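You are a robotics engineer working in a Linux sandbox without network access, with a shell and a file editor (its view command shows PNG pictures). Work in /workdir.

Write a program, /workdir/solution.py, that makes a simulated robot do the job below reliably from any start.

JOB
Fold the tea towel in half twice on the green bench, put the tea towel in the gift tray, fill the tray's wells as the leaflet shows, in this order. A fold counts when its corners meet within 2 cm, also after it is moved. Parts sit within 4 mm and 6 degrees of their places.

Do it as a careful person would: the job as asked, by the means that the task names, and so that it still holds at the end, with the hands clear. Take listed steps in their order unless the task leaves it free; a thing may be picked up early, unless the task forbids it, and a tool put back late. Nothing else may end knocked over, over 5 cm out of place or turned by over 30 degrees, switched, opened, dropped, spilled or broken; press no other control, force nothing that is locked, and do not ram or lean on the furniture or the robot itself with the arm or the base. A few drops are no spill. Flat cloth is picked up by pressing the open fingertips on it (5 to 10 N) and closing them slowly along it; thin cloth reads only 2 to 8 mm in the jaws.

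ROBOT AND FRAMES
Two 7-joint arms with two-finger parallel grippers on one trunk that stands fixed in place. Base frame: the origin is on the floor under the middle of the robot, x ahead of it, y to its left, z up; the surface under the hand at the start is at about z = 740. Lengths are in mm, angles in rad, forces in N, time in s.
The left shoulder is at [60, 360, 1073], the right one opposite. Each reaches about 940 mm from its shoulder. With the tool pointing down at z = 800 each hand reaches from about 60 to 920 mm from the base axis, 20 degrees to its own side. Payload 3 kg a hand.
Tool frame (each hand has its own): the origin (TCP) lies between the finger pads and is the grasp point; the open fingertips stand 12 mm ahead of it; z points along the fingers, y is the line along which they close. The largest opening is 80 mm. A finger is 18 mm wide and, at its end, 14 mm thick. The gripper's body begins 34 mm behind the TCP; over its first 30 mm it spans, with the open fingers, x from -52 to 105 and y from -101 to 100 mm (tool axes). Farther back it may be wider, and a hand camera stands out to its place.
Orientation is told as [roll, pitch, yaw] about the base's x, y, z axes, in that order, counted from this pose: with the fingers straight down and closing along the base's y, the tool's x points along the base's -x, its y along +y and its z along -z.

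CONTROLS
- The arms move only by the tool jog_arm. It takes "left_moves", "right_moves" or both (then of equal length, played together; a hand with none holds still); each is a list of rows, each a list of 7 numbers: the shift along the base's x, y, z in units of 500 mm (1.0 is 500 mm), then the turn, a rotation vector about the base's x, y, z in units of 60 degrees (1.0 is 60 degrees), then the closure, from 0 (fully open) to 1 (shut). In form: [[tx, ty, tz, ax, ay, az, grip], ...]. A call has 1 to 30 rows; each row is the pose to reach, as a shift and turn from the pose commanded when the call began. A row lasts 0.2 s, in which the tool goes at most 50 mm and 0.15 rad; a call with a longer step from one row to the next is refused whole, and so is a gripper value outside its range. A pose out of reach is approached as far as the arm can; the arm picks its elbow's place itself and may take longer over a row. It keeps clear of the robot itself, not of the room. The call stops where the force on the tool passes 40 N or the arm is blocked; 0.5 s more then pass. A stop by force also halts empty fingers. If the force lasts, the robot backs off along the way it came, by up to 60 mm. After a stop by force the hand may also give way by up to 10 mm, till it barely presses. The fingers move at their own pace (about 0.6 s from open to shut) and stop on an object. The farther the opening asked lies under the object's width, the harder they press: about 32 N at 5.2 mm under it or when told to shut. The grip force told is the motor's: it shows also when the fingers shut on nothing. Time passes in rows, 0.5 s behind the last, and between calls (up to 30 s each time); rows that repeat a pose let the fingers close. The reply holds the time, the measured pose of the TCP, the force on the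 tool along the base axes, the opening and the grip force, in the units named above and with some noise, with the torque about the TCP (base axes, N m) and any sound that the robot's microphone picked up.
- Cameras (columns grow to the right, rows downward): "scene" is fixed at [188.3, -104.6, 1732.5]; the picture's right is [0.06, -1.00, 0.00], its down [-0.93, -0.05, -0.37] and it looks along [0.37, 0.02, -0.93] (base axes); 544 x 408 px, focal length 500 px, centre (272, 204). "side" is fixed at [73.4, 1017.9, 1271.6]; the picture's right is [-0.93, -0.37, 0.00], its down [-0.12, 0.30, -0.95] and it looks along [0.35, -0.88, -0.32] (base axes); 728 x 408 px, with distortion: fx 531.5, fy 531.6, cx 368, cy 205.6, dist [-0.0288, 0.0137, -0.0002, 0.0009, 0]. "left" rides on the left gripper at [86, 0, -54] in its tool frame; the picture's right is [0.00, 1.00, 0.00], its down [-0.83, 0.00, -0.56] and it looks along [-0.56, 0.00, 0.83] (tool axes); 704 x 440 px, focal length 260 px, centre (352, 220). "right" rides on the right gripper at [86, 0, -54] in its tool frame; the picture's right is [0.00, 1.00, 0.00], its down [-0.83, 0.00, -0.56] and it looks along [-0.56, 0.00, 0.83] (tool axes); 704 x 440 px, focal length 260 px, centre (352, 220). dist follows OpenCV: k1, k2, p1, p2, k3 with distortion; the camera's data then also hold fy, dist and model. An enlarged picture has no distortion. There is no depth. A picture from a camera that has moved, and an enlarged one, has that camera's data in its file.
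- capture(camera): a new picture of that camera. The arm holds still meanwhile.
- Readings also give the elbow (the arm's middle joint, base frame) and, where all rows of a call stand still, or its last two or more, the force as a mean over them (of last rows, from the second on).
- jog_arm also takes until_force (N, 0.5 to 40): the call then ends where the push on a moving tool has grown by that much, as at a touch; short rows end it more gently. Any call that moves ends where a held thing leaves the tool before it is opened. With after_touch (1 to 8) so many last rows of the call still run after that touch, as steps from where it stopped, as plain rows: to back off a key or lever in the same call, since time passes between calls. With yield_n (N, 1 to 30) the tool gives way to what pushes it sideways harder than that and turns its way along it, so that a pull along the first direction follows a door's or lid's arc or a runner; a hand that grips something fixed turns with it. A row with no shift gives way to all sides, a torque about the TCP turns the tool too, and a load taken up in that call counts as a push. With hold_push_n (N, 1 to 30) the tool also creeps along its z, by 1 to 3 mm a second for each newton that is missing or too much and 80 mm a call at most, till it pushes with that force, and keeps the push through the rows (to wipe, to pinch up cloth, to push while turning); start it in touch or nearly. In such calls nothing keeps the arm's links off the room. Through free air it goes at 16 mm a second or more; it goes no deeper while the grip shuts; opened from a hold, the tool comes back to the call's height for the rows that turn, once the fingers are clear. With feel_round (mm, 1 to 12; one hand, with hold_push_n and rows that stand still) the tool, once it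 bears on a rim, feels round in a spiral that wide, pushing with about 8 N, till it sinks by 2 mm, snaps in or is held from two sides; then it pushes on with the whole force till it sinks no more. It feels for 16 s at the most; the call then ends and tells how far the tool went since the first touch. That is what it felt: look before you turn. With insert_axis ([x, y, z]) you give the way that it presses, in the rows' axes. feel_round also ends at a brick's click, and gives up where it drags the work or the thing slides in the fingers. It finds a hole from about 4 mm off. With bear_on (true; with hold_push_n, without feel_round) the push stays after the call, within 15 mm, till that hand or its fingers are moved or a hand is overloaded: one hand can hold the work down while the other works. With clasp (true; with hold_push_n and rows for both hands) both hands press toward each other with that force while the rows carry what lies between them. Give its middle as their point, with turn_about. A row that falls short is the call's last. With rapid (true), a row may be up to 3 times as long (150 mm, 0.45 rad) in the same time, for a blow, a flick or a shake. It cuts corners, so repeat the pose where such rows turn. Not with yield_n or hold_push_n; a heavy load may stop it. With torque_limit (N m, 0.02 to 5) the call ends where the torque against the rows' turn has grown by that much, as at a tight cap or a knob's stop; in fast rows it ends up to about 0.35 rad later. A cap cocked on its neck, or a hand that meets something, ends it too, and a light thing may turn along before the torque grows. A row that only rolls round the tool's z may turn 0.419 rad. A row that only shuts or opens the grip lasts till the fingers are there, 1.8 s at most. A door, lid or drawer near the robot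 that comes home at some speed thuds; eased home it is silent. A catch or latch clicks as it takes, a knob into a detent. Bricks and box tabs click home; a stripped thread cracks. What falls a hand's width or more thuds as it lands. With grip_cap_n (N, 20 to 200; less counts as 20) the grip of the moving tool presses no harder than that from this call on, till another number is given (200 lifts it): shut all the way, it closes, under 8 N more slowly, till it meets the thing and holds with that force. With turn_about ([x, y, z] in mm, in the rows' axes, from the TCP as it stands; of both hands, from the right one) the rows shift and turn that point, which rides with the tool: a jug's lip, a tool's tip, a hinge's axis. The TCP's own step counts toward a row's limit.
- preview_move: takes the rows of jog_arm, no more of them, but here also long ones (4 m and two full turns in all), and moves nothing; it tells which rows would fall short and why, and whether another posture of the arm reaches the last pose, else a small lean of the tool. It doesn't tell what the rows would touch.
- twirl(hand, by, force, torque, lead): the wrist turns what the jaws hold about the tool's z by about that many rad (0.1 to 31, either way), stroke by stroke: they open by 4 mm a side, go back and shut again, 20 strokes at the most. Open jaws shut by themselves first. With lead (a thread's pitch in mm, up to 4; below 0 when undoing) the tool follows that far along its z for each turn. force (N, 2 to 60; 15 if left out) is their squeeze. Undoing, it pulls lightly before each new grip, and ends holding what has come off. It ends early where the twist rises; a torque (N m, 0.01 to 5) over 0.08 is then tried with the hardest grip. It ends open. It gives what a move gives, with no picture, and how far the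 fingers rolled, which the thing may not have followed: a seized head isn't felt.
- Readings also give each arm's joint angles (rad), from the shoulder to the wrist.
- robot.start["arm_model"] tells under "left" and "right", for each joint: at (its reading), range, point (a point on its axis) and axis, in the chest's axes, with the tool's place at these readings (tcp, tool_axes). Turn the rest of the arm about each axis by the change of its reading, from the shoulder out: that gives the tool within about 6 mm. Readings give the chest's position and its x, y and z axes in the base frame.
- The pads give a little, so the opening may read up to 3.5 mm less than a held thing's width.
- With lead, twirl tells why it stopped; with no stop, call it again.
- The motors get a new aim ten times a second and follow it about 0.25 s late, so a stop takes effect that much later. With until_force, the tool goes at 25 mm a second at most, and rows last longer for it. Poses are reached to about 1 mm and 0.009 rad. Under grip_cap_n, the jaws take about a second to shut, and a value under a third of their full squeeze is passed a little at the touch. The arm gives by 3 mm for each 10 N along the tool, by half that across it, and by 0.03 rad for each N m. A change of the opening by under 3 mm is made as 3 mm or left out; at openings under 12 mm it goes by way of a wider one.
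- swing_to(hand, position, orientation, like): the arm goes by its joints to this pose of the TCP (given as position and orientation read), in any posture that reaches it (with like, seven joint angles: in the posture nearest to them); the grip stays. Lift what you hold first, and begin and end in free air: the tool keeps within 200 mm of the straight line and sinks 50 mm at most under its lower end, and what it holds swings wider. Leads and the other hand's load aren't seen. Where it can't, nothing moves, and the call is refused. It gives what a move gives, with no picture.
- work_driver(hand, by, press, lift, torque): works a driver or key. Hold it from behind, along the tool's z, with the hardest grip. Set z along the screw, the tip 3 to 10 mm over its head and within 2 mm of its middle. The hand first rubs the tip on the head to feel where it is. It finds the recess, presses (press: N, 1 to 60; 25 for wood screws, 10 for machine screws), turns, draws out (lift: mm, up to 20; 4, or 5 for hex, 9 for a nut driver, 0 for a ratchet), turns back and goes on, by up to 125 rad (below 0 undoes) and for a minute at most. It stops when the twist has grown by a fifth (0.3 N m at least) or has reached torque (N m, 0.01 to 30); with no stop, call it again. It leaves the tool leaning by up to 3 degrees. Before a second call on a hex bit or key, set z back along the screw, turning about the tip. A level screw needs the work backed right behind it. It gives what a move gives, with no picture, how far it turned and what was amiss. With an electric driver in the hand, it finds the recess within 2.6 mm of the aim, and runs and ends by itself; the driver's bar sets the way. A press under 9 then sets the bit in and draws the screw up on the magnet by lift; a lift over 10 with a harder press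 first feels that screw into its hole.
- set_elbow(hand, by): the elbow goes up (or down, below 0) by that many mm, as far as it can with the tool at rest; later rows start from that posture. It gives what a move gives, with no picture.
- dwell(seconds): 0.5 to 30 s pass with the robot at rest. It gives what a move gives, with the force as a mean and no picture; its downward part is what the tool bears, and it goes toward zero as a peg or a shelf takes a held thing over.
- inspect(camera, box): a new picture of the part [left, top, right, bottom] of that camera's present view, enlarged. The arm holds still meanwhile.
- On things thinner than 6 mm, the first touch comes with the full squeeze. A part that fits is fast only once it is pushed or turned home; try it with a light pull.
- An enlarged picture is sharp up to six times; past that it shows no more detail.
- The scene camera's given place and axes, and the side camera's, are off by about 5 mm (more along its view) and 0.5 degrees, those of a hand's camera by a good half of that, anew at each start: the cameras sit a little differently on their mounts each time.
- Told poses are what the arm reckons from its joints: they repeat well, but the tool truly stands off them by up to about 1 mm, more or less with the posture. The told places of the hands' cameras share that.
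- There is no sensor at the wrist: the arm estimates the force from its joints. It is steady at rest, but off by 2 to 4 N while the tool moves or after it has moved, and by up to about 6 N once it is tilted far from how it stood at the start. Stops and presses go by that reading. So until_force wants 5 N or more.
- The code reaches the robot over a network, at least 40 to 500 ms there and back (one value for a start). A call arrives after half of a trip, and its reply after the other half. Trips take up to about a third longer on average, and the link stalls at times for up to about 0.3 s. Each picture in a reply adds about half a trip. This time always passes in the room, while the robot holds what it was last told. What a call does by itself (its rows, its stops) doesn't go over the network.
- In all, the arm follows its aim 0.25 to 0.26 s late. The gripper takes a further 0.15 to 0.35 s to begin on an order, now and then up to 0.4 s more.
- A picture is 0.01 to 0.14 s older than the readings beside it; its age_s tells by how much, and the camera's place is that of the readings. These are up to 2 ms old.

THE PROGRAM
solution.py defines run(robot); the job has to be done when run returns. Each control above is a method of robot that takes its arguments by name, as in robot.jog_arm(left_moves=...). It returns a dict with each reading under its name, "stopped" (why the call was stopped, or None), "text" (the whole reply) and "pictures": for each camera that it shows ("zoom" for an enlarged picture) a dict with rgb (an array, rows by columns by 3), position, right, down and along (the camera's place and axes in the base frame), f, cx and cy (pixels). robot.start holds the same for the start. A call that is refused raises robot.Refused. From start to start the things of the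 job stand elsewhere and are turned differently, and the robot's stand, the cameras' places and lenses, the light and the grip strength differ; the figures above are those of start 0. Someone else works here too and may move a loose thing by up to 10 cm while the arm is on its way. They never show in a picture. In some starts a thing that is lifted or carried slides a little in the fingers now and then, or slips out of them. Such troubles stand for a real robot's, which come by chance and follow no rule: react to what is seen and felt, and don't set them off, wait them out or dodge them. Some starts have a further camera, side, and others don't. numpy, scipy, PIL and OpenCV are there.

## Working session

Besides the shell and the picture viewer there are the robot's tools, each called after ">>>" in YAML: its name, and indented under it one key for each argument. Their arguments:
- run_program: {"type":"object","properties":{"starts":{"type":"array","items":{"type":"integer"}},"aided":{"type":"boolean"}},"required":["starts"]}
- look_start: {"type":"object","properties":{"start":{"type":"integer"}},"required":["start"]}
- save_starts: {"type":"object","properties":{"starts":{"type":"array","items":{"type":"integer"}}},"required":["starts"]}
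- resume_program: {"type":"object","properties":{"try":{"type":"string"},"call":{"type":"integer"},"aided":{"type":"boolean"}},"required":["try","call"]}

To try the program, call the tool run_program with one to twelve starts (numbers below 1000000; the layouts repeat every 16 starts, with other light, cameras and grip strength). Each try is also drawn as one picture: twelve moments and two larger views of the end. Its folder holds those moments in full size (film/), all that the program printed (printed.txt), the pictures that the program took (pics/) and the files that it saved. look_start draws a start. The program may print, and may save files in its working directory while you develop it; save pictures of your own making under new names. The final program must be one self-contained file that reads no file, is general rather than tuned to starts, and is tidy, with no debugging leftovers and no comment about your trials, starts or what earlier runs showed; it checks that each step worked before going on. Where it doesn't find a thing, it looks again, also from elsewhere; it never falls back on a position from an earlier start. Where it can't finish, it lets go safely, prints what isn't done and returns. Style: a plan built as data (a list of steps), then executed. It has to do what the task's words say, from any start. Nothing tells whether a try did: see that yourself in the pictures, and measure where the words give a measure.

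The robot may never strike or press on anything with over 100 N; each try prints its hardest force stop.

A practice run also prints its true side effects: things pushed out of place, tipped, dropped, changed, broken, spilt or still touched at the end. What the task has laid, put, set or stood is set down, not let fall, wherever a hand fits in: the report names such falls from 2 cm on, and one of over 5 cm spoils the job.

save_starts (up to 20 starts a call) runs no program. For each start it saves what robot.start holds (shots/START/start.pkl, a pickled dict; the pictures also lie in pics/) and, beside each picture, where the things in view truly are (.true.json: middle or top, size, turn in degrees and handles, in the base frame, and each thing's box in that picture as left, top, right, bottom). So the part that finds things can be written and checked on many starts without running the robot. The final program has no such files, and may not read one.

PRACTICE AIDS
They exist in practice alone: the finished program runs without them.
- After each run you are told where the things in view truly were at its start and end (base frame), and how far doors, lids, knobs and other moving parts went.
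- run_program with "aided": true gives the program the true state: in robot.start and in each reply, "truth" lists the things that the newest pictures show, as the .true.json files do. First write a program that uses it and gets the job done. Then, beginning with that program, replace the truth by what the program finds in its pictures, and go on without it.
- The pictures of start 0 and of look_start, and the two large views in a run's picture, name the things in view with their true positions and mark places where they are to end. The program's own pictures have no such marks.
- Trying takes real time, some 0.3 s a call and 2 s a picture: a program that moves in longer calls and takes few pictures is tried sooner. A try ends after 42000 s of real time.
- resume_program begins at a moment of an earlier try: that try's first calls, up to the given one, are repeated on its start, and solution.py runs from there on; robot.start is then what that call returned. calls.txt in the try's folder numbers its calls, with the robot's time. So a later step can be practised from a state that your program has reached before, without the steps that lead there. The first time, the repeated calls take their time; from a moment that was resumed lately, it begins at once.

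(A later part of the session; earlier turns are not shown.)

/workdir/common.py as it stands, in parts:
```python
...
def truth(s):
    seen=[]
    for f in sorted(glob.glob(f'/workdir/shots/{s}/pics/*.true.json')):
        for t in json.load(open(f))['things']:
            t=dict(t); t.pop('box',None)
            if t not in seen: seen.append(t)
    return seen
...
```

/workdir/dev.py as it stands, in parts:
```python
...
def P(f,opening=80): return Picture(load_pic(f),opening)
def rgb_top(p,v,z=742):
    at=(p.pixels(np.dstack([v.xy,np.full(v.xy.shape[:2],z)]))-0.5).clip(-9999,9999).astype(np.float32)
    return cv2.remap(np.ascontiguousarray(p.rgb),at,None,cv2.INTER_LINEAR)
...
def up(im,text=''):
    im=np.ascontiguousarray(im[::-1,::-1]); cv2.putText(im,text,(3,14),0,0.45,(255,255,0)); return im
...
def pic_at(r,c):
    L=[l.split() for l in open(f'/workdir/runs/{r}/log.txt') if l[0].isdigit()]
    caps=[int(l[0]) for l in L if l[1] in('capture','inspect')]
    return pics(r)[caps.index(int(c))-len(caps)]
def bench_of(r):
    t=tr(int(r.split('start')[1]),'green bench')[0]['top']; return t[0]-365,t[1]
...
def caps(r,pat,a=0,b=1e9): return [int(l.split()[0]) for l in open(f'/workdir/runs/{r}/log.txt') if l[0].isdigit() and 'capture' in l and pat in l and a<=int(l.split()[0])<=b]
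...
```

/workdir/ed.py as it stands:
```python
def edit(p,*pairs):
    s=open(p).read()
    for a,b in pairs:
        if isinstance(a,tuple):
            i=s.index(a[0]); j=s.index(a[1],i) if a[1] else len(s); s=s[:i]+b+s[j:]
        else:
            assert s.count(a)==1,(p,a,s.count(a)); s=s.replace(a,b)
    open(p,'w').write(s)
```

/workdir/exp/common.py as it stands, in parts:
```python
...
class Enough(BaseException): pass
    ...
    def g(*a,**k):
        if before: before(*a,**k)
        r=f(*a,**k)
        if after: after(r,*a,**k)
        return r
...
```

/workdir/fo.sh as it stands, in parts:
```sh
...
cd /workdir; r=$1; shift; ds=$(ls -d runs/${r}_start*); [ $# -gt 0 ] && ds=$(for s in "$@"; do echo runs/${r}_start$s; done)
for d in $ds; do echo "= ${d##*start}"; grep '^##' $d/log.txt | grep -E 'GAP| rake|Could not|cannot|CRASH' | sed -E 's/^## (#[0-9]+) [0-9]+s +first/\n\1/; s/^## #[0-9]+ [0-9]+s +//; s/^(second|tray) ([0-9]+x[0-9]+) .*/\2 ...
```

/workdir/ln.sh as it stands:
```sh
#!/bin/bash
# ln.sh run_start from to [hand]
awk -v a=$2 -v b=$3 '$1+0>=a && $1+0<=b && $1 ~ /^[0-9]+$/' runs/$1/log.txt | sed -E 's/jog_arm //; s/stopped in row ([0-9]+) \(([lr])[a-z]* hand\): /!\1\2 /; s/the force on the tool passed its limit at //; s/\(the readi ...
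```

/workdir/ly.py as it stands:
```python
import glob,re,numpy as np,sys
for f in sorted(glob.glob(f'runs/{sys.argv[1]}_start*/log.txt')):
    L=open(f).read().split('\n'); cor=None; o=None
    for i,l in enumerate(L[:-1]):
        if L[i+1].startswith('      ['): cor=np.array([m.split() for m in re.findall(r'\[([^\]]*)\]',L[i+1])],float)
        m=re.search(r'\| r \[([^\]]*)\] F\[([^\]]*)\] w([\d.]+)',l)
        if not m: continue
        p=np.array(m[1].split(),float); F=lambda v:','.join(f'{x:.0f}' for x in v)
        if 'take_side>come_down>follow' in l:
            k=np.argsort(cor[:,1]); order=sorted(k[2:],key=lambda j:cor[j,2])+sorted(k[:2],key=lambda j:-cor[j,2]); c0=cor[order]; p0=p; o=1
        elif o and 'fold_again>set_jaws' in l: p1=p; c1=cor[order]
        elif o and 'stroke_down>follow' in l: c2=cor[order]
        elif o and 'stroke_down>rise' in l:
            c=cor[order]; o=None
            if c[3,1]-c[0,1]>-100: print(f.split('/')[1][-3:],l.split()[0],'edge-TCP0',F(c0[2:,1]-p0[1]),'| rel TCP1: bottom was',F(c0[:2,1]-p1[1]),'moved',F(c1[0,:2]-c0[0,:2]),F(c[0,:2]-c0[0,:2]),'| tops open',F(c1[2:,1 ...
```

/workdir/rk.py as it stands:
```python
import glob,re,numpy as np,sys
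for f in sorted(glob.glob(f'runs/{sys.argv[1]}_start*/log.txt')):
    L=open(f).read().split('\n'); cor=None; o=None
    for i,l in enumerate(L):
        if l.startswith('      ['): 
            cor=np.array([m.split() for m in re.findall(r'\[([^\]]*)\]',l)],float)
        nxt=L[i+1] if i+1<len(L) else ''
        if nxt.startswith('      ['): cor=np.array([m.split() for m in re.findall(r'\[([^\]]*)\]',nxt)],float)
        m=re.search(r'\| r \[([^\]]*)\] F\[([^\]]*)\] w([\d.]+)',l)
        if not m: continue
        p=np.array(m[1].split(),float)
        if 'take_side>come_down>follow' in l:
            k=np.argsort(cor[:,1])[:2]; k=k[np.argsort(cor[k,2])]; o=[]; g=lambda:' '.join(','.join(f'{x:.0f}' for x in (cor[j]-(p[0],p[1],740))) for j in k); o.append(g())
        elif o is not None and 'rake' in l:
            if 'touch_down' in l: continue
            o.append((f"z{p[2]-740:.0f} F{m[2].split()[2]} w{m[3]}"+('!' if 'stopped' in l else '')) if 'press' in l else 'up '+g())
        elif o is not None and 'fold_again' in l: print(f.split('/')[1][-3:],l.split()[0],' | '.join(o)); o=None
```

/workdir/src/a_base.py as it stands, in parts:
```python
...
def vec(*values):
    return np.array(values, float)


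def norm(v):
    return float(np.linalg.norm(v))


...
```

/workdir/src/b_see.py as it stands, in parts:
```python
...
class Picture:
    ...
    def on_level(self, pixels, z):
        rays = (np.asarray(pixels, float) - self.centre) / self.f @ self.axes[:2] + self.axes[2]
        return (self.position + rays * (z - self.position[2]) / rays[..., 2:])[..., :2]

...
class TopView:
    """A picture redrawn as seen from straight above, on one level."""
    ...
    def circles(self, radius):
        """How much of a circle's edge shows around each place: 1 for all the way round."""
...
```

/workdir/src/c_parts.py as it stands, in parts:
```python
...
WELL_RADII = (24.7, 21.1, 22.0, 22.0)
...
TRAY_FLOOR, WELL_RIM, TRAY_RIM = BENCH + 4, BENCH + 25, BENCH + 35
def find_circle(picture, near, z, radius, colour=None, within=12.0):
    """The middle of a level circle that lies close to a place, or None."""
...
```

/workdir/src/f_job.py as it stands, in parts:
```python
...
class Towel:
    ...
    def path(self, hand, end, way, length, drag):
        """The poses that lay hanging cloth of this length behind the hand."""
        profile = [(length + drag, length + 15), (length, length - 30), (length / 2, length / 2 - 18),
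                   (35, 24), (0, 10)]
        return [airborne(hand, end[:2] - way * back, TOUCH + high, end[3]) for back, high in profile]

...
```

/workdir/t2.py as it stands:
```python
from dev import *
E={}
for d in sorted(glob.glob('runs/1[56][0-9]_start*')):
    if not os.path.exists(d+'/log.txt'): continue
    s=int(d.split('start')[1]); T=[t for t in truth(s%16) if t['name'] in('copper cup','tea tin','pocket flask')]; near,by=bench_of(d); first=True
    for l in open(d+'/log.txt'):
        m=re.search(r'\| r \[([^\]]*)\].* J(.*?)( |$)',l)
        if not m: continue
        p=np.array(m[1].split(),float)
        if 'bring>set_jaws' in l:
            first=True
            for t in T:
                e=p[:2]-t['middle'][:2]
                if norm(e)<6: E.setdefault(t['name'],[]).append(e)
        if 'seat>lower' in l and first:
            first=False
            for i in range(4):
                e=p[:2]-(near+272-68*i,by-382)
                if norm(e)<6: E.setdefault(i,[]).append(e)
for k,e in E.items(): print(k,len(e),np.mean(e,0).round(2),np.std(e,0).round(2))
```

View /workdir/v/a.png

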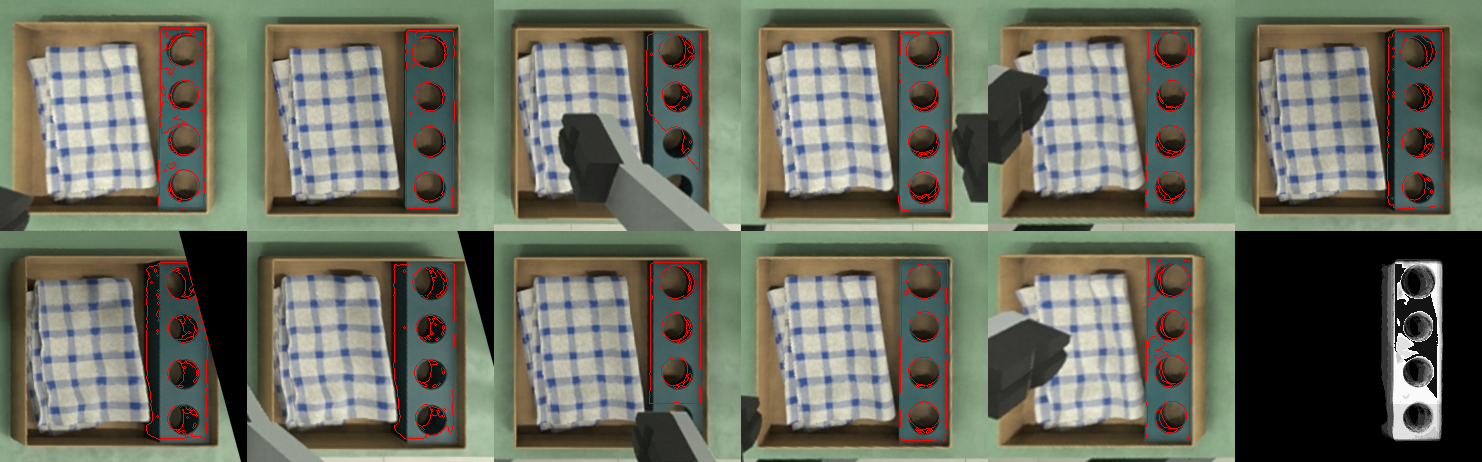

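```bash
cd /workdir && sed -i "s/t\['middle'\]\[:2\]/(t.get('middle') or t.get('centre') or t.get('top'))[:2]/" t2.py; python -c "
from dev import *
print([t for t in truth(3) if t['name'] in('copper cup','tea tin','pocket flask')])" | cut -c1-900; python t2.py; cat common.py | head -30
```

```text
[{'name': 'copper cup', 'centre': [926.0, -311.0, 770.0], 'size': [51.0, 51.0, 60.0], 'yaw': -48.0, 'tilt': 0, 'foot_top_z': [740.0, 800.0]}, {'name': 'copper cup', 'centre': [694.0, -3.0, 770.0], 'size': [51.0, 51.0, 60.0], 'yaw': 41.0, 'tilt': 0, 'foot_top_z': [740.0, 800.0]}, {'name': 'tea tin', 'centre': [827.0, -456.0, 775.0], 'size': [43.0, 43.0, 70.0], 'yaw': 28.0, 'tilt': 0, 'foot_top_z': [740.0, 810.0]}, {'name': 'pocket flask', 'centre': [841.0, -196.0, 820.0], 'size': [49.0, 49.0, 160.0], 'yaw': 140.0, 'tilt': 0, 'foot_top_z': [740.0, 900.0]}]
pocket flask 22 [-0.64 -0.23] [0.83 0.67]
copper cup 45 [-1.02 -0.18] [0.86 0.8 ]
tea tin 24 [-0.46 -0.17] [0.82 0.8 ]
0 18 [-0.39  0.44] [1.64 1.01]
1 14 [-0.21  0.43] [1.21 0.98]
2 14 [-0.07  0.21] [1.33 0.94]
3 15 [ 0.8  -0.13] [1.28 0.81]
import numpy as np, cv2, json, pickle, glob
from PIL import Image
def load_start(s):
    return pickle.load(open(f'/workdir/shots/{s}/start.pkl','rb'))
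def truth(s):
    seen=[]
    for f in sorted(glob.glob(f'/workdir/shots/{s}/pics/*.true.json')):
        for t in json.load(open(f))['things']:
            t=dict(t); t.pop('box',None)
            if t not in seen: seen.append(t)
    return seen
def load_pic(png):
    p=json.load(open(png[:-4]+'.json'))
    for k in ('position','right','down','along','dist'):
        if k in p: p[k]=np.array(p[k],float)
    p['rgb']=np.array(Image.open(png).convert('RGB'))
    return p
def proj(p,X):
    X=np.asarray(X,float); d=X-p['position']
    z=d@p['along']; x=d@p['right']/z; y=d@p['down']/z
    if 'dist' in p and p['dist'] is not None:
        k1,k2,p1,p2,k3=p['dist']; r2=x*x+y*y
        g=1+k1*r2+k2*r2*r2+k3*r2**3
        x,y=x*g+2*p1*x*y+p2*(r2+2*x*x), y*g+p1*(r2+2*y*y)+2*p2*x*y
    return np.stack([p['cx']+p['f']*x,p['cy']+p.get('fy',p['f'])*y],-1)
def ortho(p,x0,x1,y0,y1,z,res=1.0):
    xs=np.arange(x1,x0,-res); ys=np.arange(y1,y0,-res)
    X,Y=np.meshgrid(xs,ys,indexing='ij')
    uv=proj(p,np.stack([X,Y,np.full_like(X,z)],-1)).astype(np.float32)
    return cv2.remap(p['rgb'],uv[...,0]-0.5,uv[...,1]-0.5,cv2.INTER_CUBIC)
```

```bash
cd /workdir && cat > t1.py <<'E'
from dev import *
R={}
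for d in sorted(glob.glob('runs/1[56][0-9]_start*')):
    if not os.path.exists(d+'/log.txt'): continue
    r=d[5:]; near,by=bench_of(r)
    for c in caps(r,'seat>pinpoint'):
        try: p=P(pic_at(r,c))
        except Exception: continue
        for i in range(4):
            w=vec(near+272-68*i,by-382)
            if norm(p.on_level(p.centre+(0,55),765)-w)>34: continue
            v=TopView(p,w-45,w+45,WELL_RIM,0.7); rs=np.arange(20,27,0.2); sc=[(v.circles(q)*(np.linalg.norm(v.xy-w,axis=-1)<12)).max() for q in rs]; b=rs[np.argmax(sc)]
            a,e=find_circle(p,w,WELL_RIM,WELL_RADII[i]),find_circle(p,w,WELL_RIM,b)
            if a is not None: R.setdefault(i,[]).append([b,max(sc),*(e-a)])
for i in R: print(i,len(R[i]),np.median(R[i],0).round(2),np.std(R[i],0).round(2))
E
python t1.py
```

```text
(no output)
```

```bash
cd /workdir && python - <<'E'
from ed import edit
edit('t1.py',("norm(p.on_level(p.centre+(0,55),765)-w)>34","norm((p.position+86*(0.83*p.axes[1]+0.56*p.axes[2])+54*(-0.56*p.axes[1]+0.83*p.axes[2]))[:2]-w)>30"))
E
python t1.py
```

```text
0 20 [2.48e+01 9.80e-01 1.00e-02 1.00e-02] [0.85 0.19 0.4  0.77]
1 14 [ 2.16e+01  9.80e-01 -2.00e-02  2.00e-02] [0.3  0.   0.12 0.03]
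2 15 [22.4   0.98  0.07  0.04] [0.31 0.   0.06 0.04]
3 18 [22.6   0.98  0.09  0.04] [0.4  0.   0.09 0.06]
```

```bash
cd /workdir && python - <<'E'
from dev import *
r='162_start124'; cs=caps(r,'overview',360)+caps(r,'packet',340); ims=[]
for c in sorted(cs):
    p=P(pic_at(r,c)); v=TopView(p,vec(250,-500),vec(700,550),760,4.0); ims.append(up(rgb_top(p,v,760),str(c)))
ims+=[ims[0]*0]*(-len(ims)%5)
cv2.imwrite('v/a.png',np.vstack([np.hstack(ims[i:i+5]) for i in range(0,len(ims),5)])[...,::-1])
E
./ln.sh 162_start124 375 379 r | cut -c1-150; ./ln.sh 162_start124 613 622 | cut -c1-220
```

```text
375 put_down>rest>travel t=821  | r [385 -233 925] F[2 2 -2] w2.3 J0.8,-0.4,-0.5,-0.3,0.2
376 spread>shake_out>put_down t=828  | r [488 386 1172] F[-0 2 -1] w2.3 J1.1,0.7,-0.1,0.1,0.6
377 spread>shake_out>put_down t=832  | r [489 165 773] F[1 3 -1] w2.3 J1.0,0.8,-0.1,0.1,0.4
378 shake_out>put_down>let_go t=833  | r [489 166 773] F[0 2 -2] w2.3 J1.0,0.8,-0.1,0.1,0.4
379 put_down>let_go>set_jaws t=834  | r [489 165 774] F[0 2 -2] w80.0 J1.0,0.8,-0.1,0.1,0.4
613 put_in_tray>plough>clasp t=1416  | l [394 80 764] F[1 1 5] w4.9 J-1.8,-0.5,2.7,0.3,0.8 | r [567 121 834] F[-1 1 -2] w7.0 J0.4,1.0,0.5,-0.3,-2.4
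614 put_in_tray>put_in_tray>follow t=1424  | l [357 -280 780] F[0 1 4] w4.9 J-1.2,-1.5,1.9,1.1,0.8 | r [539 -280 776] F[-0 -1 -1] w6.9 J-0.5,0.6,0.5,-0.1,-3.0
615 put_in_tray>put_in_tray>set_jaws t=1425  | l [357 -279 779] F[1 0 1] w39.9 J-1.2,-1.5,1.9,1.1,0.8 | r [539 -280 775] F[1 -1 -2] w39.9 J-0.5,0.6,0.5,-0.1,-3.0
616 put_in_tray>put_in_tray>follow t=1426  | l [357 -295 813] F[2 0 -2] w39.9 J-1.1,-1.7,1.6,1.3,0.7 | r [539 -294 820] F[-1 2 -3] w39.9 J-0.5,0.4,0.6,-0.1,-3.0 REACH left hand out of reach, approache
617 let_go>put_down>let_go t=1427  | l [357 -295 812] F[2 0 -1] w39.9 J-1.1,-1.7,1.6,1.3,0.7 | r [539 -293 820] F[-2 1 -1] w39.9 J-0.5,0.4,0.6,-0.1,-3.0
618 put_down>let_go>set_jaws t=1428  | l [357 -294 812] F[2 1 -1] w80.0 J-1.1,-1.7,1.6,1.3,0.7 | r [539 -293 820] F[-2 1 -1] w80.0 J-0.5,0.4,0.6,-0.1,-3.0
619 put_down>let_go>rise t=1429  | l [357 -295 812] F[1 1 -1] w80.0 J-1.1,-1.7,1.6,1.3,0.7 | r [539 -294 844] F[-0 0 -2] w80.0 J-0.5,0.4,0.6,-0.1,-3.0 REACH left hand out of reach, approached as far a
620 let_go>rest>travel t=1430  | l [357 -294 812] F[1 1 -1] w80.0 J-1.1,-1.7,1.6,1.3,0.7 | r [539 -294 844] F[-0 0 -3] w80.0 J-0.5,0.4,0.6,-0.1,-3.0 REACH left hand out of reach, approached as far as 
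621 swing_to let_go>rest>swing t=1435  | l [380 660 1080] F[-0 0 2] w80.0 J-0.7,-0.3,-0.0,-0.0,-0.7 | r [539 -294 844] F[-0 1 -1] w80.0 J-0.5,0.4,0.6,-0.1,-3.0
622 let_go>rest>travel t=1440  | l [380 660 1080] F[0 0 0] w80.0 J-0.7,-0.3,-0.0,-0.0,-0.7 | r [445 -322 1064] F[1 3 -2] w80.0 J-0.8,-0.6,0.8,0.5,-0.9
```

View /workdir/v/a.png

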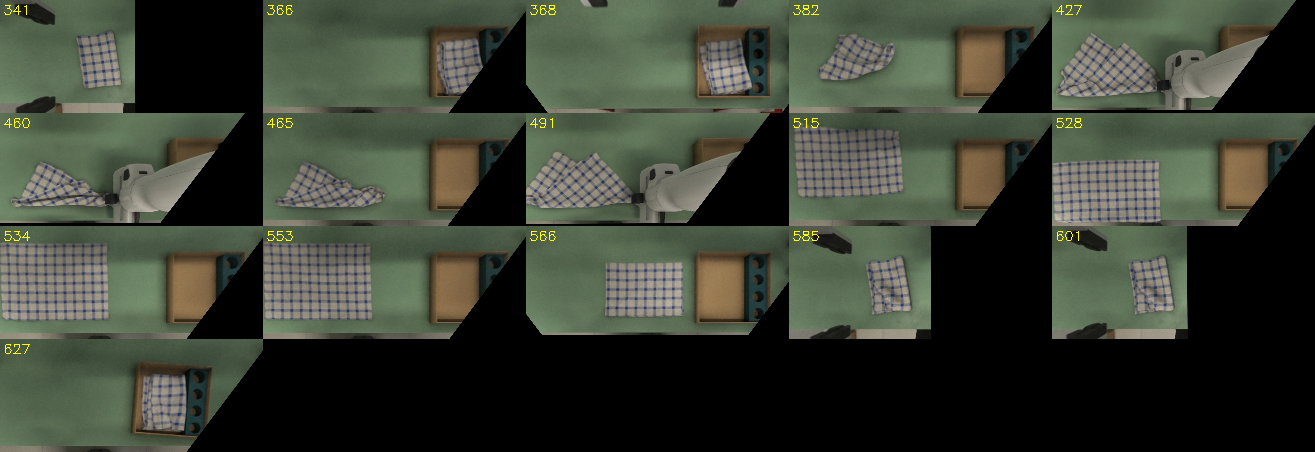

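```bash
cd /workdir && python - <<'E'
from ed import edit
edit('rk.py',("elif o is not None and 'fold_again' in l:","elif o is not None and ('fold_again' in l or 'take_side>set_jaws' in l):"),("'up '+g())","f'up w{m[3]} '+g())"))
E
python rk.py 162; python ly.py 162; python pk.py 162
```

```text
115 300 -17,-15,3 -16,-16,5 | z16 F13 w2.7 | up w2.7 -12,-1,26 5,-1,51
115 311 -10,-12,12 -10,-20,16 | z16 F11 w3.2 | up w3.0 4,-1,30 -7,-1,52
117 217 -19,-20,1 -19,-19,8 | z16 F13 w6.8 | up w5.1 -15,0,19 -17,0,25
117 431 -18,-17,1 -18,-13,4 | z16 F13 w8.8 | up w5.3 -14,-1,16 -5,-1,38
118 294 -19,-9,1 -18,-18,5 | z16 F11 w2.6 | up w2.6 1,-29,14 -12,0,21
118 304 -10,-14,12 -18,-14,15 | z16 F14 w4.0 | up w4.0 -3,-1,37 -20,0,36
119 243 -19,-19,1 -19,-19,3 | z16 F11 w2.8 | up w2.8 -6,0,20 -7,0,21
119 253 -13,-24,5 -20,-12,6 | z16 F11 w3.4 | up w3.4 -6,-1,33 -15,-8,48
120 292 -18,-11,1 -18,-16,2 | z16 F12 w2.7 | up w2.5 -11,-37,1 -18,-1,19
120 302 -15,-17,1 -19,-15,2 | z16 F13 w3.2 | up w3.2 -15,-1,19 -15,-1,31
121 248 -18,-18,3 -18,-15,6 | z16 F12 w11.5 | up w10.3 -16,0,20 -2,-4,39
122 218 -19,-12,1 -19,-16,5 | z16 F10 w3.5 | up w2.7 -9,-40,3 -17,0,18
122 228 -12,-21,1 -19,-10,4 | z16 F9 w2.7 | up w2.7 -6,-52,5 -18,0,28
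122 239 -22,1,3 -12,-20,6 | z16 F13 w4.7 | up w4.3 -20,-1,28 -5,-1,28
122 430 -19,-8,1 -18,-17,3 | z16 F14 w4.7 | up w2.3 -12,-37,3 -17,-1,22
122 440 -16,-21,1 -20,-13,7 | z16 F13 w3.5 | up w3.5 -13,0,21 -18,1,32
123 242 -17,-17,1 -18,-19,2 | z16 F14 w4.5 | up w4.2 -10,0,30 -18,-1,24
124 314 -19,-18,1 -19,-15,5 | z16 F11 w6.4 | up w5.1 -16,-1,18 -5,2,38
124 573 -19,-17,1 -16,-9,11 | z16 F9 w10.1 | up w10.0 -12,-5,16 0,-1,46
125 375 -20,-9,4 -21,-14,7 | z16 F14 w2.4 | up w2.4 -11,0,30 -10,0,36
125 385 -16,-13,14 -12,-14,24 | z16 F11 w3.9 | up w3.6 -6,-1,36 -14,-1,66
126 244 -19,-22,1 -19,-19,3 | z16 F11 w6.9 | up w6.4 -12,0,15 -17,-1,27
126 455 -19,-11,1 -19,-18,2 | z16 F11 w2.8 | up w2.5 -11,-38,1 -15,-1,18
126 465 -14,-23,1 -15,-19,1 | z16 F13 w3.2 | up w3.2 -16,-1,29 -13,0,21
115 318 edge-TCP0 -20,-12 | rel TCP1: bottom was 47,51 moved -3,-2 -5,5 | tops open 21,12 pin 52,31 end 61,44 x -10,-10 -29,-27,-20,-20
117 225 edge-TCP0 -19,-20 | rel TCP1: bottom was 54,49 moved -2,-4 -4,-9 | tops open 2,-4 pin 44,28 end 44,27 x -19,-19 -22,-18,-25,-20
117 439 edge-TCP0 -13,-17 | rel TCP1: bottom was 41,42 moved 4,-4 2,-6 | tops open 11,-5 pin 34,20 end 31,27 x -18,-18 -15,-15,-21,-17
118 312 edge-TCP0 -14,-14 | rel TCP1: bottom was 40,50 moved -1,-4 -5,1 | tops open -3,0 pin 50,31 end 62,42 x -18,-10 -36,-24,-25,-23
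119 261 edge-TCP0 -12,-24 | rel TCP1: bottom was 56,53 moved -5,-7 -10,-9 | tops open -1,15 pin 65,39 end 76,41 x -20,-13 -39,-39,-31,-36
120 310 edge-TCP0 -15,-17 | rel TCP1: bottom was 48,44 moved 2,4 8,7 | tops open -1,-9 pin 32,16 end 54,28 x -19,-15 -15,-16,-6,-12
121 256 edge-TCP0 -15,-18 | rel TCP1: bottom was 46,47 moved 3,-5 -5,-10 | tops open 26,12 pin 37,28 end 34,27 x -18,-18 -25,-25,-23,-24
122 247 edge-TCP0 -20,1 | rel TCP1: bottom was 57,57 moved -3,-3 -6,-5 | tops open 13,11 pin 31,40 end 42,58 x -12,-22 -25,-25,-11,-21
122 448 edge-TCP0 -13,-21 | rel TCP1: bottom was 54,37 moved 4,7 0,17 | tops open 1,6 pin 28,31 end 64,50 x -20,-16 -22,-19,-15,-16
123 250 edge-TCP0 -19,-17 | rel TCP1: bottom was 49,47 moved 4,-6 0,-1 | tops open 1,13 pin 31,23 end 46,32 x -18,-17 -21,-19,-24,-23
124 322 edge-TCP0 -15,-18 | rel TCP1: bottom was 44,45 moved 1,-6 -1,-11 | tops open 6,-9 pin 34,14 end 30,22 x -19,-19 -22,-23,-20,-18
124 581 edge-TCP0 -9,-17 | rel TCP1: bottom was 43,48 moved 1,-9 0,-13 | tops open 24,-28 pin 32,-20 end 28,-27 x -16,-19 -19,-19,-5,4
125 393 edge-TCP0 -14,-13 | rel TCP1: bottom was 53,49 moved 1,2 -2,2 | tops open 37,6 pin 58,30 end 59,42 x -12,-16 -26,-26,-18,-17
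126 251 edge-TCP0 -19,-22 | rel TCP1: bottom was 52,52 moved -1,-14 -2,-17 | tops open 5,0 pin 33,26 end 40,31 x -19,-19 -20,-19,-16,-7
126 473 edge-TCP0 -23,-19 | rel TCP1: bottom was 52,46 moved 4,2 0,5 | tops open 0,-5 pin 31,24 end 54,38 x -14,-15 -20,-24,-24,-27
```

View /workdir/v/a.png

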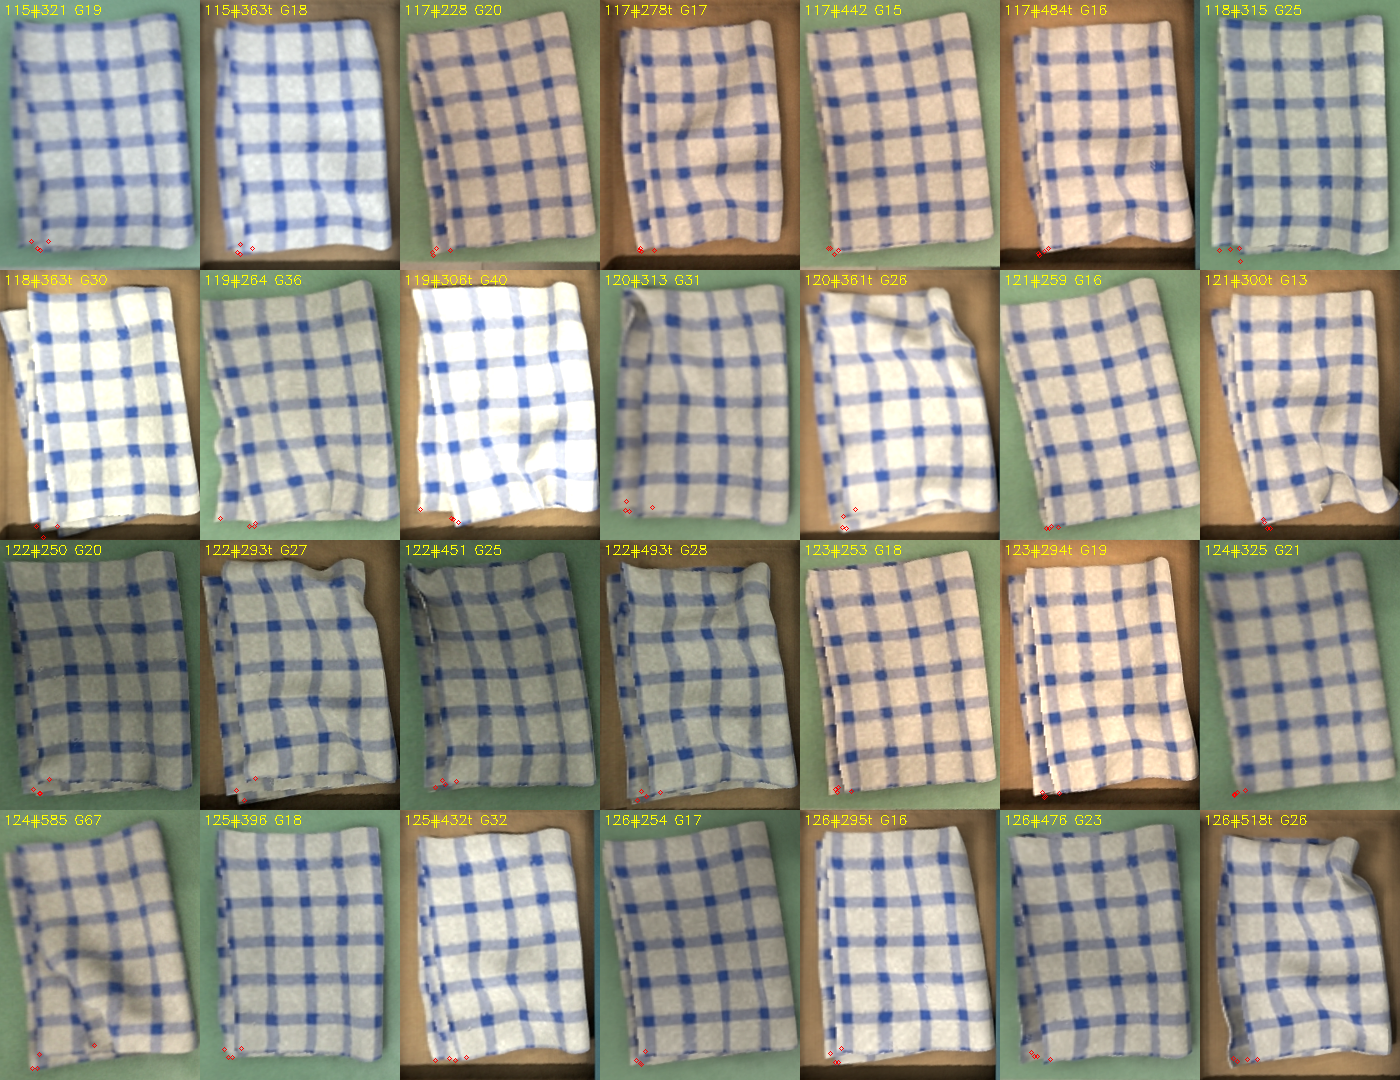

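```bash
cd /workdir && ls runs/150_*; ls -t exp | head -30 | tr '\n' ' '; ls *.md *.txt 2>/dev/null; ls runs | tail -75 | sed 's/_start/:/' | tr '\n' ' '; for r in $(seq 136 158); do for d in runs/${r}_*; do [ -f $d/printed.txt ] && grep -h -E "^(first|raked)" $d/printed.txt | sed "s/^/$r /" | cut -c1-150 | sed -E 's/ +/ /g'; done; done
```

```text
calls.txt
film
film.png
log.txt
pics
printed.txt
solution.py
w1.py common.py z5.py z4.py f1.py z9.py z8.py z7.py z6.py z3.py z2.py z1.py m1.py s9.py y4.py t1.py y8.py y7.py y9.py zig.py y6.py y5.py y3.py y2.py y1.py x7.py x6.py x5.py x4.py x3.py 122:56 123:56 124:56 125:56 126:56 127:12 127:4 128:8 129:56 130:56 131:56 132:56 133:56 134:8 135:100 135:85 135:86 135:87 135:89 135:91 135:92 135:94 135:95 135:96 135:97 135:98 136:56 137:56 138:56 139:56 140:56 141:56 142:56 143:8 144:56 145:56 146:56 147:56 148:56 149:56 150:56 151:56 152:56 153:56 154:100 155:100 156:100 157:8 158:56 159:101 159:102 159:103 159:104 159:105 159:106 159:107 159:108 159:109 159:110 159:111 159:114 160:104 161:109 162:115 162:116 162:117 162:118 162:119 162:120 162:121 162:122 162:123 162:124 162:125 162:126 
```

```bash
cd /workdir && for r in $(seq 136 158); do for d in runs/${r}_*; do echo "== $r $(tail -1 $d/solution.py | grep PAR | cut -c1-140)"; grep -h '^##' $d/log.txt | sed -E 's/^## #[0-9]+ [0-9]+s //; s/ +/ /g; s/\[ /[/g' | head -6 | cut -c1-125; done; done | cut -c1-140 | head -150
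```

```text
== 136 W=[(38,-24.7,80),(7,-24.7,80),(7,6,80),(2,9,24),(-2,8,0)];PAR=dict(x=184,skew=0.06,tests=[(-40,.36,W),(70,.36,W),(198,.36,W)])
[[346. 201. 729.] [363. -115. 757.] [361. -122. 741.] [359. 202. 719.]]
-40 [([-4., 2.]), ([2., -0.]), ([2., 1.]), ([4., 0.])] 2.7 2.7
70 [([-3., 2.]), ([-0., 1.]), ([3., 0.]), ([2., 0.])] 12.2 12.2
198 [([-8., 3.]), ([2., 0.]), ([2., 1.]), ([1., 4.])] 2.7 2.3
== 137 PAR=dict(d=30,ins=(30,22),lip=22,h=12,h2=8,tray=40)
first y [-1. -318. -325.] x [1. 4. 1.] z [1. 3. 17. 1.] GAPS 2 [431. 216.] None [80.2, 80.2] 17.0
raked y [-7. -297. -297.] x [-5. 25. 14.] z [1. 2. 33. 6.] GAPS 9 [434. 211.] None [0.0, 2.3] 33.0
tried y [-7. -293. -293.] x [-5. 23. 13.] z [1. 2. 50. 23.] GAPS 9 [434. 212.] None [0.0, 1.9] 50.0
apex y [-6. -168. -170.] x [-6. 19. 9.] z [1. 2. 133. 106.] GAPS 9 [438. 225.] None [0.0, 1.9] 133.0
down y [-5. -64. -70.] x [-6. 10. -1.] z [1. 2. 40. 14.] GAP 76 [448. 263.] None [0.0, 2.3] 45.0
open y [-4. -49. -88.] x [-7. 9. 12.] z [1. 2. 26. 31.] GAP 94 [449. 265.] None [39.9, 39.9] 42.0
== 138 PAR=dict(d=42,ins=(26,24),lip=30,h=12,h2=8,tray=44,tip=0.04)
first y [-1. -318. -325.] x [1. 4. 1.] z [1. 3. 17. 1.] GAPS 2 [431. 216.] None [80.2, 80.2] 17.0
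raked y [-1. -294. -290.] x [0. 15. 5.] z [1. 3. 20. 1.] GAPS 2 [433. 212.] None [6.5, 6.5] 21.0
tried y [-1. -289. -288.] x [0. 13. 8.] z [1. 3. 39. 12.] GAPS 2 [433. 212.] None [2.7, 6.1] 39.0
apex y [-1. -167. -164.] x [0. 12. 8.] z [1. 3. 120. 96.] GAPS 2 [433. 212.] None [2.7, 6.1] 121.0
down y [-2. -37. -41.] x [-1. 11. 7.] z [1. 5. 29. 8.] GAP 48 [435. 214.] None [2.3, 6.1] 29.0
open y [-1. -10. -51.] x [-1. 10. 8.] z [1. 4. 39. 25.] GAP 57 [434. 214.] None [40.3, 40.3] 39.0
== 139 PAR=dict(order=[3,0,1,2],tray=27,tip=0.04)
raked y [-1. 12. -16.] x [-1. 4. -3.] z [1. 3. 2. 24.] GAP 36 [423. 245.] None [8.7, 6.8] 29.0
tried y [-1. 12. -22.] x [0. 5. -5.] z [1. 3. 2. 25.] GAP 42 [424. 247.] None [7.2, 3.8] 39.0
held y [1. 4. -17.] x [-1. 3. -13.] z [5. 7. 7. 14.] GAP 27 [438. -161.] None [7.2, 3.8] 38.0
tray y [0. 3. -17.] x [-1. 4. -13.] z [5. 7. 7. 13.] GAP 27 [438. -161.] (([246., 178.]), ([544., -232.])) [79.4, 80.2] 34.0
== 140 PAR=dict(d=30,ins=(20,22),lip=28,h=25,h2=17,tray=27,tip=0.06)
first y [-1. -318. -325.] x [1. 4. 1.] z [1. 3. 17. 1.] GAPS 2 [431. 216.] None [80.2, 80.2] 17.0 [-243.0]
raked y [-7. -296. -295.] x [-6. 11. 2.] z [1. 2. 21. 1.] GAPS 9 [432. 210.] None [5.7, 2.7] 21.0 [-252.0]
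tried y [-7. -292. -292.] x [-6. 8. -1.] z [1. 2. 40. 20.] GAPS 9 [432. 210.] None [0.0, 2.3] 40.0 [-252.0]
CRASH Traceback (most recent call last): File "solution.py", line 1836, in run T.follow(pair.poses(22,-5),step=8,rest=2); st(
== 141 PAR=dict(d=30,ins=(20,22),lip=28,h=25,h2=17,tray=27,tip=0.05)
first y [0. -318. -325.] x [0. 3. 0.] z [1. 3. 17. 1.] GAPS 2 [417. 240.] None [80.2, 80.2] 17.0 [-243.0]
raked y [-7. -296. -295.] x [-6. 10. 0.] z [1. 2. 21. 2.] GAPS 9 [417. 234.] None [7.2, 2.7] 21.0 [-243.0]
tried y [-7. -291. -291.] x [-6. 7. -2.] z [1. 2. 40. 20.] GAPS 9 [417. 235.] None [1.9, 2.7] 40.0 [-243.0]
apex y [-7. -158. -161.] x [-6. 8. -1.] z [1. 2. 123. 104.] GAP 200 [417. 235.] None [1.9, 2.7] 123.0 [-243.0]
down y [-6. -27. -33.] x [-5. 6. -3.] z [1. 2. 42. 24.] GAP 49 [418. 241.] None [1.9, 2.7] 42.0 [-243.0]
open y [-6. -8. -14.] x [-5. 13. 12.] z [1. 2. 35. 33.] GAP 38 [418. 241.] None [39.9, 39.5] 35.0 [-243.0]
== 142 PAR=dict(d=30,ins=(20,22),lip=24,h=25,h2=17,tray=27,tip=0.04)
first y [0. -318. -325.] x [0. 3. 0.] z [1. 3. 17. 1.] GAPS 2 [417. 240.] None [80.2, 80.2] 17.0 [-243.0]
raked y [0. -300. -311.] x [0. 4. 1.] z [1. 3. 17. 1.] GAPS 2 [419. 239.] None [11.4, 10.6] 18.0 [-243.0]
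tried y [0. -294. -295.] x [0. 4. 0.] z [1. 3. 35. 19.] GAPS 2 [419. 239.] None [1.9, 3.0] 36.0 [-243.0]
apex y [0. -160. -162.] x [0. 4. 0.] z [1. 3. 118. 102.] GAP 198 [419. 239.] None [1.9, 3.0] 119.0 [-243.0]
down y [0. -22. -27.] x [0. 4. -1.] z [1. 3. 37. 23.] GAP 42 [419. 240.] None [1.9, 3.0] 38.0 [-243.0]
open y [0. -6. -20.] x [0. 5. -1.] z [1. 3. 25. 24.] GAP 30 [419. 240.] None [39.9, 39.9] 25.0 [-243.0]
== 143 PAR=dict(k=3)
230 50 f2 ok [0.2, -0.35] [-0.2, 0.04] tray ok [-0.25, 0.0]
280 100 f2 ok [0.25, -0.23] [-0.2, 0.04] tray ok [-0.21, 0.05]
280 0 f2 ok [0.2, -0.35] [-0.2, 0.04] tray ok [-0.25, 0.0]
330 100 f2 ok [0.26, -0.22] [-0.2, 0.04] tray ok [-0.19, 0.06]
330 -50 f2 ok [0.2, -0.35] [-0.2, 0.04] tray ok [-0.25, 0.0]
380 100 f2 ok [0.31, -0.14] [-0.2, 0.04] tray (19)row 7, 8, 9 (row 7: arms 25.0 mm and 0.087 rad; no clear posture reaches th
== 144 PAR=dict(R=695)
first y [0. -318. -325.] x [0. 3. 0.] z [1. 3. 17. 1.] GAPS 2 [417. 240.] None [80.2, 80.2] 17.0
raked y [-8. -290. -289.] x [-6. 10. 2.] z [1. 2. 40. 19.] GAPS 10 [417. 234.] None [2.3, 2.7] 40.0
packet y [-8. 33. 21.] x [-6. 13. 11.] z [1. 2. 1. 11.] GAP 45 [416. 233.] (([245., 178.]), ([532., 183.])) [80.2, 79.8] 28.0
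packet y [-8. 34. 22.] x [-6. 13. 10.] z [1. 2. 1. 10.] GAP 46 [416. 52.] (([241., 180.]), ([533., 1.])) [80.2, 79.8] 28.0
 gath [60]
corner y [-8. 34. 22.] x [-6. 17. 13.] z [1. 2. 1. 10.] GAP 48 [448. 36.] None [80.2, 12.2] 103.0
== 145 PAR=dict()
first y [0. -318. -325.] x [0. 3. 0.] z [1. 3. 17. 1.] GAPS 2 [417. 240.] None [80.2, 80.2] 17.0
[15.2, 14.8]
raked y [-1. -298. -298.] x [0. 6. 4.] z [1. 3. 36. 19.] GAPS 2 [419. 238.] None [1.9, 2.3] 38.0
down y [-1. -16. -22.] x [-1. 5. 3.] z [1. 3. 39. 23.] GAP 42 [419. 238.] None [1.9, 2.3] 42.0
open y [-1. 9. -5.] x [0. 17. 9.] z [1. 3. 1. 12.] GAP 20 [419. 238.] None [79.8, 80.2] 24.0
packet y [-1. 9. -5.] x [0. 17. 9.] z [1. 3. 1. 12.] GAP 20 [419. 238.] (([241., 172.]), ([539., 167.])) [79.8, 80.2] 24.0
== 146 PAR=dict(low=(13,4,0.2),op=30,sp=2)
first y [0. -318. -325.] x [0. 3. 0.] z [1. 3. 17. 1.] GAPS 2 [417. 240.] None [80.2, 80.2] 17.0
[15.2, 14.8]
raked y [0. -297. -297.] x [0. 5. 1.] z [1. 3. 36. 20.] GAPS 2 [421. 237.] None [2.3, 2.3] 38.0
down y [0. -16. -20.] x [0. 5. 1.] z [1. 3. 29. 14.] GAP 33 [419. 235.] None [2.3, 2.3] 31.0
open y [0. -4. -20.] x [-1. 14. 0.] z [1. 3. 30. 20.] GAP 32 [422. 237.] None [30.0, 30.4] 31.0
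packet y [0. 6. -14.] x [-1. 11. 1.] z [1. 3. 2. 9.] GAP 23 [422. 237.] (([238., 171.]), ([538., 164.])) [79.8, 79.8] 19.0
== 147 PAR=dict(low=(20,0,0.3),op=40,sp=2,O=29,lip=16,g=8)
first y [0. -318. -325.] x [0. 3. 0.] z [1. 3. 17. 1.] GAPS 2 [417. 240.] None [80.2, 80.2] 17.0
pressed y [0. -309. -313.] x [0. 0. -1.] z [1. 3. 17. 1.] GAPS 2 [419. 239.] None [8.4, 8.4] 17.0
raked y [0. -303. -302.] x [0. -1. 1.] z [1. 3. 36. 19.] GAPS 2 [419. 239.] None [1.9, 2.3] 36.0
down y [1. -19. -24.] x [0. -4. -3.] z [1. 3. 34. 18.] GAP 38 [421. 248.] None [1.9, 2.3] 34.0
open y [1. -2. -19.] x [0. -3. -3.] z [1. 3. 20. 21.] GAP 28 [421. 248.] None [39.9, 40.3] 23.0
packet y [1. 1. -14.] x [0. -4. -5.] z [1. 3. 3. 10.] GAP 17 [421. 248.] (([237., 172.]), ([527., 167.])) [79.8, 80.2] 16.0
== 148 PAR=dict(low=(22,0,0.35),op=40,sp=2,O=40,lip=21,g=12,ins=(40,18),more='flatten')
first y [0. -318. -325.] x [0. 3. 0.] z [1. 3. 17. 1.] GAPS 2 [417. 240.] None [80.2, 80.2] 17.0
pressed y [0. -315. -323.] x [0. 5. 3.] z [1. 3. 17. 1.] GAPS 2 [417. 239.] None [22.0, 22.0] 17.0
raked y [0. -286. -324.] x [0. -1. 0.] z [1. 3. 37. 1.] GAPS 2 [430. 236.] None [3.4, 1.9] 38.0
down y [0. -4. -184.] x [0. -1. 98.] z [1. 3. 29. 1.] GAPS 2 [429. 236.] None [3.0, 1.9] 38.0
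open y [0. 0. -186.] x [0. -3. 97.] z [1. 3. 2. 1.] GAPS 2 [429. 236.] None [40.3, 39.9] 31.0
packet y [0. -1. -186.] x [0. -9. 97.] z [1. 3. 1. 1.] GAPS 2 [429. 236.] (([241., 204.]), ([542., 155.])) [80.2, 79.8] 30.0
== 149 PAR=dict(low=(22,0,0.35),op=40,sp=2,O=43,lip=28,ins=(20,20),more='flatten')
first y [0. -318. -325.] x [0. 3. 0.] z [1. 3. 17. 1.] GAPS 2 [417. 240.] None [80.2, 80.2] 17.0
pressed y [0. -286. -297.] x [0. 8. 1.] z [1. 3. 25. 10.] GAPS 2 [422. 236.] None [3.4, 8.0] 25.0
raked y [0. -287. -287.] x [0. 1. 1.] z [1. 3. 44. 28.] GAPS 2 [422. 236.] None [3.4, 2.3] 44.0
down y [0. -4. -10.] x [0. -4. -4.] z [1. 3. 44. 30.] GAP 43 [423. 236.] None [3.0, 2.3] 44.0
open y [0. 18. 0.] x [0. 0. -7.] z [1. 3. 31. 22.] GAP 35 [421. 234.] None [40.3, 40.3] 40.0
packet y [0. 26. 5.] x [0. -6. -10.] z [1. 3. 1. 10.] GAP 27 [421. 234.] (([243., 188.]), ([529., 181.])) [80.2, 80.2] 27.0
== 150 PAR=dict(low=(22,0,0.35),op=40,sp=2,O=38,lip=28,ins=(20,20),tip=0.0)
first y [0. -318. -325.] x [0. 3. 0.] z [1. 3. 17. 1.] GAPS 2 [417. 240.] None [80.2, 80.2] 17.0
pressed y [-6. -292. -292.] x [-4. 6. -3.] z [1. 2. 23. 1.] GAPS 7 [422. 232.] None [4.2, 2.7] 23.0
raked y [-5. -288. -288.] x [-4. 4. -5.] z [1. 2. 39. 17.] GAPS 6 [422. 232.] None [1.1, 2.7] 39.0
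down y [-5. -5. -12.] x [-4. -2. -10.] z [1. 2. 38. 19.] GAP 37 [423. 239.] None [1.1, 2.7] 38.0
open y [-6. 11. -4.] x [-5. 3. -2.] z [1. 2. 31. 23.] GAP 35 [424. 240.] None [40.3, 39.5] 31.0
packet y [-5. 18. 8.] x [-4. -3. -3.] z [1. 2. 1. 10.] GAP 23 [423. 239.] (([243., 173.]), ([528., 172.])) [80.2, 79.8] 19.0
== 151 PAR=dict(tray=1)
first y [0. -317. -324.] x [0. 3. 0.] z [1. 3. 17. 1.] GAPS 2 [397. 235.] None [80.2, 80.2] 17.0
raked y [-2. -290. -289.] x [-2. 1. -4.] z [1. 2. 40. 19.] GAPS 3 [402. 229.] None [2.7, 2.7] 40.0
down y [-2. -19. -26.] x [-1. 1. -4.] z [1. 2. 39. 20.] GAP 42 [401. 235.] None [2.7, 2.7] 39.0
open y [-2. -3. -18.] x [-2. 1. 3.] z [1. 2. 24. 23.] GAP 29 [402. 235.] None [39.5, 40.7] 26.0
packet y [-2. 1. -14.] x [-2. -2. 1.] z [1. 2. 2. 14.] GAP 19 [402. 235.] (([237., 174.]), ([512., 161.])) [79.4, 79.4] 26.0
CRASH lf.along_side(outline, outline.box()[1], 30, (0, 0)) ~~~~~~~~~~~~~~~^^^^^^^^^^^^^^^^^^^^^^^^^^^^^^^^^^^^^^^ File "solut
== 152 PAR=dict(tray=1)
first y [0. -317. -324.] x [0. 3. 0.] z [1. 3. 17. 1.] GAPS 2 [397. 235.] None [80.2, 80.2] 17.0
raked y [-2. -290. -290.] x [-1. 1. -3.] z [1. 2. 39. 19.] GAPS 2 [402. 230.] None [2.7, 2.7] 39.0
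laid y [-1. 2. -12.] x [-1. -2. 0.] z [1. 2. 2. 12.] GAP 17 [401. 232.] None [80.2, 79.4] 29.0
stroked y [-1. 4. -14.] x [-1. -3. -6.] z [1. 2. 2. 8.] GAP 19 [400. 241.] None [60.0, 60.0] 15.0
packet y [-1. 4. -14.] x [-1. -3. -6.] z [1. 2. 2. 8.] GAP 19 [400. 241.] (([238., 173.]), ([518., 184.])) [80.2, 79.8] 15.0
packet y [-2. 3. -15.] x [-1. -4. -5.] z [1. 2. 2. 8.] GAP 19 [401. 179.] (([237., 174.]), ([518., 118.])) [80.2, 79.8] 16.0
== 153 PAR=dict(bite=(39,36),less=5,tip=0.02,pin=16,ptip=0.015)
first y [0. -317. -324.] x [0. 3. 0.] z [1. 3. 17. 1.] GAPS 2 [397. 235.] None [80.2, 80.2] 17.0
raked y [0. -277. -286.] x [0. 8. -4.] z [1. 3. 45. 17.] GAPS 2 [405. 235.] None [2.7, 3.0] 45.0
laid y [0. 5. -8.] x [0. -5. -7.] z [1. 3. 1. 15.] GAP 19 [403. 234.] None [79.4, 80.2] 30.0
stroked y [0. 6. -3.] x [0. -9. -8.] z [1. 3. 1. 9.] GAP 12 [401. 233.] None [60.0, 59.7] 23.0
packet y [0. 6. -3.] x [0. -9. -8.] z [1. 3. 1. 9.] GAP 12 [401. 233.] (([245., 174.]), ([512., 175.])) [80.2, 79.8] 23.0
== 154 
== 155 
up push 9 [' F7 z752.4', ' F9 z752.4'] [-0.2 0.4 -0.1 2.8 1. 0. -2.9]
up push 6 [' F8 z752.2', ' F4 z752.5'] [-0.2 0.4 -0.1 2.8 1. 0. -2.9]
up pos 1 [' F2 z752.2', ' F2 z752.3'] [-0.2 0.4 -0.1 2.8 1. 0. -2.9]
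up pos 2 [' F4 z752.4', ' F5 z752.4'] [-0.2 0.4 -0.1 2.8 1. 0. -2.9]
up pos 3 [' F9 z752.5', ' F9 z752.2'] [-0.3 0.4 -0.1 2.8 0.9 0. -2.9]
out push 9 [' F10 z756.8', ' F9 z761.8'] [-1.1 0.5 0.7 2.9 0.6 -0.5 -2.7]
== 156 
up push 9 [' F7 z755.4', ' F9 z755.4'] [0.2 0.3 0. 2.8 -0.2 -0. 0.8]
up push 6 [' F6 z755.5', ' F6 z755.8'] [0.2 0.3 -0. 2.8 -0.2 -0. 0.8]
up pos -1 [' F6 z755.6', ' F4 z755.9'] [0.2 0.3 -0. 2.8 -0.2 -0. 0.8]
up pos 0 [' F6 z755.6', ' F7 z755.7'] [0.2 0.3 -0. 2.8 -0.2 -0. 0.8]
up pos 1 [' F12 z755.2', ' F3 z755.7'] [0.2 0.3 0. 2.8 -0.2 -0. 0.8]
up pos 2 [' F3 z756.2', ' F4 z755.9'] [0.2 0.3 -0. 2.8 -0.2 -0. 0.8]
== 157 PAR=dict(fix=(0,1))
0 [-0.1 -0.5 -0.3] [-0.1 -0.2 -0.4] [-0.1 -0.2 -0.4] [0. 0. -0.4]
1 [0.1 -0.5 -0.6] [0.2 -0.3 -0.7] [0.2 -0.3 -0.7] [0.3 0.1 -0.7]
230 50 ok / ok | ok / ok | ok / ok
280 100 ok / ok | ok / ok | ok / ok
280 0 ok / ok | ok / ok | ok / ok
330 100 ok / ok | ok / ok | ok / ok
== 158 PAR=dict(tray=1)
first y [0. -317. -324.] x [0. 3. 0.] z [1. 3. 17. 1.] GAPS 2 [397. 235.] None [80.2, 80.2] 17.0
raked y [-1. -273. -282.] x [-1. 8. -4.] z [1. 2. 49. 21.] GAPS 2 [404. 231.] None [3.0, 3.0] 49.0
laid y [-1. 1. -15.] x [-1. -5. -9.] z [1. 2. 1. 20.] GAP 26 [406. 237.] None [79.8, 79.8] 25.0
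stroked y [0. 3. -6.] x [-1. -8. -7.] z [1. 3. 1. 8.] GAP 12 [402. 234.] None [60.4, 60.4] 21.0
packet y [0. 3. -6.] x [-1. -8. -7.] z [1. 3. 1. 8.] GAP 12 [402. 234.] (([245., 172.]), ([509., 173.])) [80.2, 80.2] 21.0
packet y [0. 3. -6.] x [-1. -8. -6.] z [1. 3. 1. 8.] GAP 12 [402. 195.] (([243., 173.]), ([511., 131.])) [80.2, 80.2] 20.0
```

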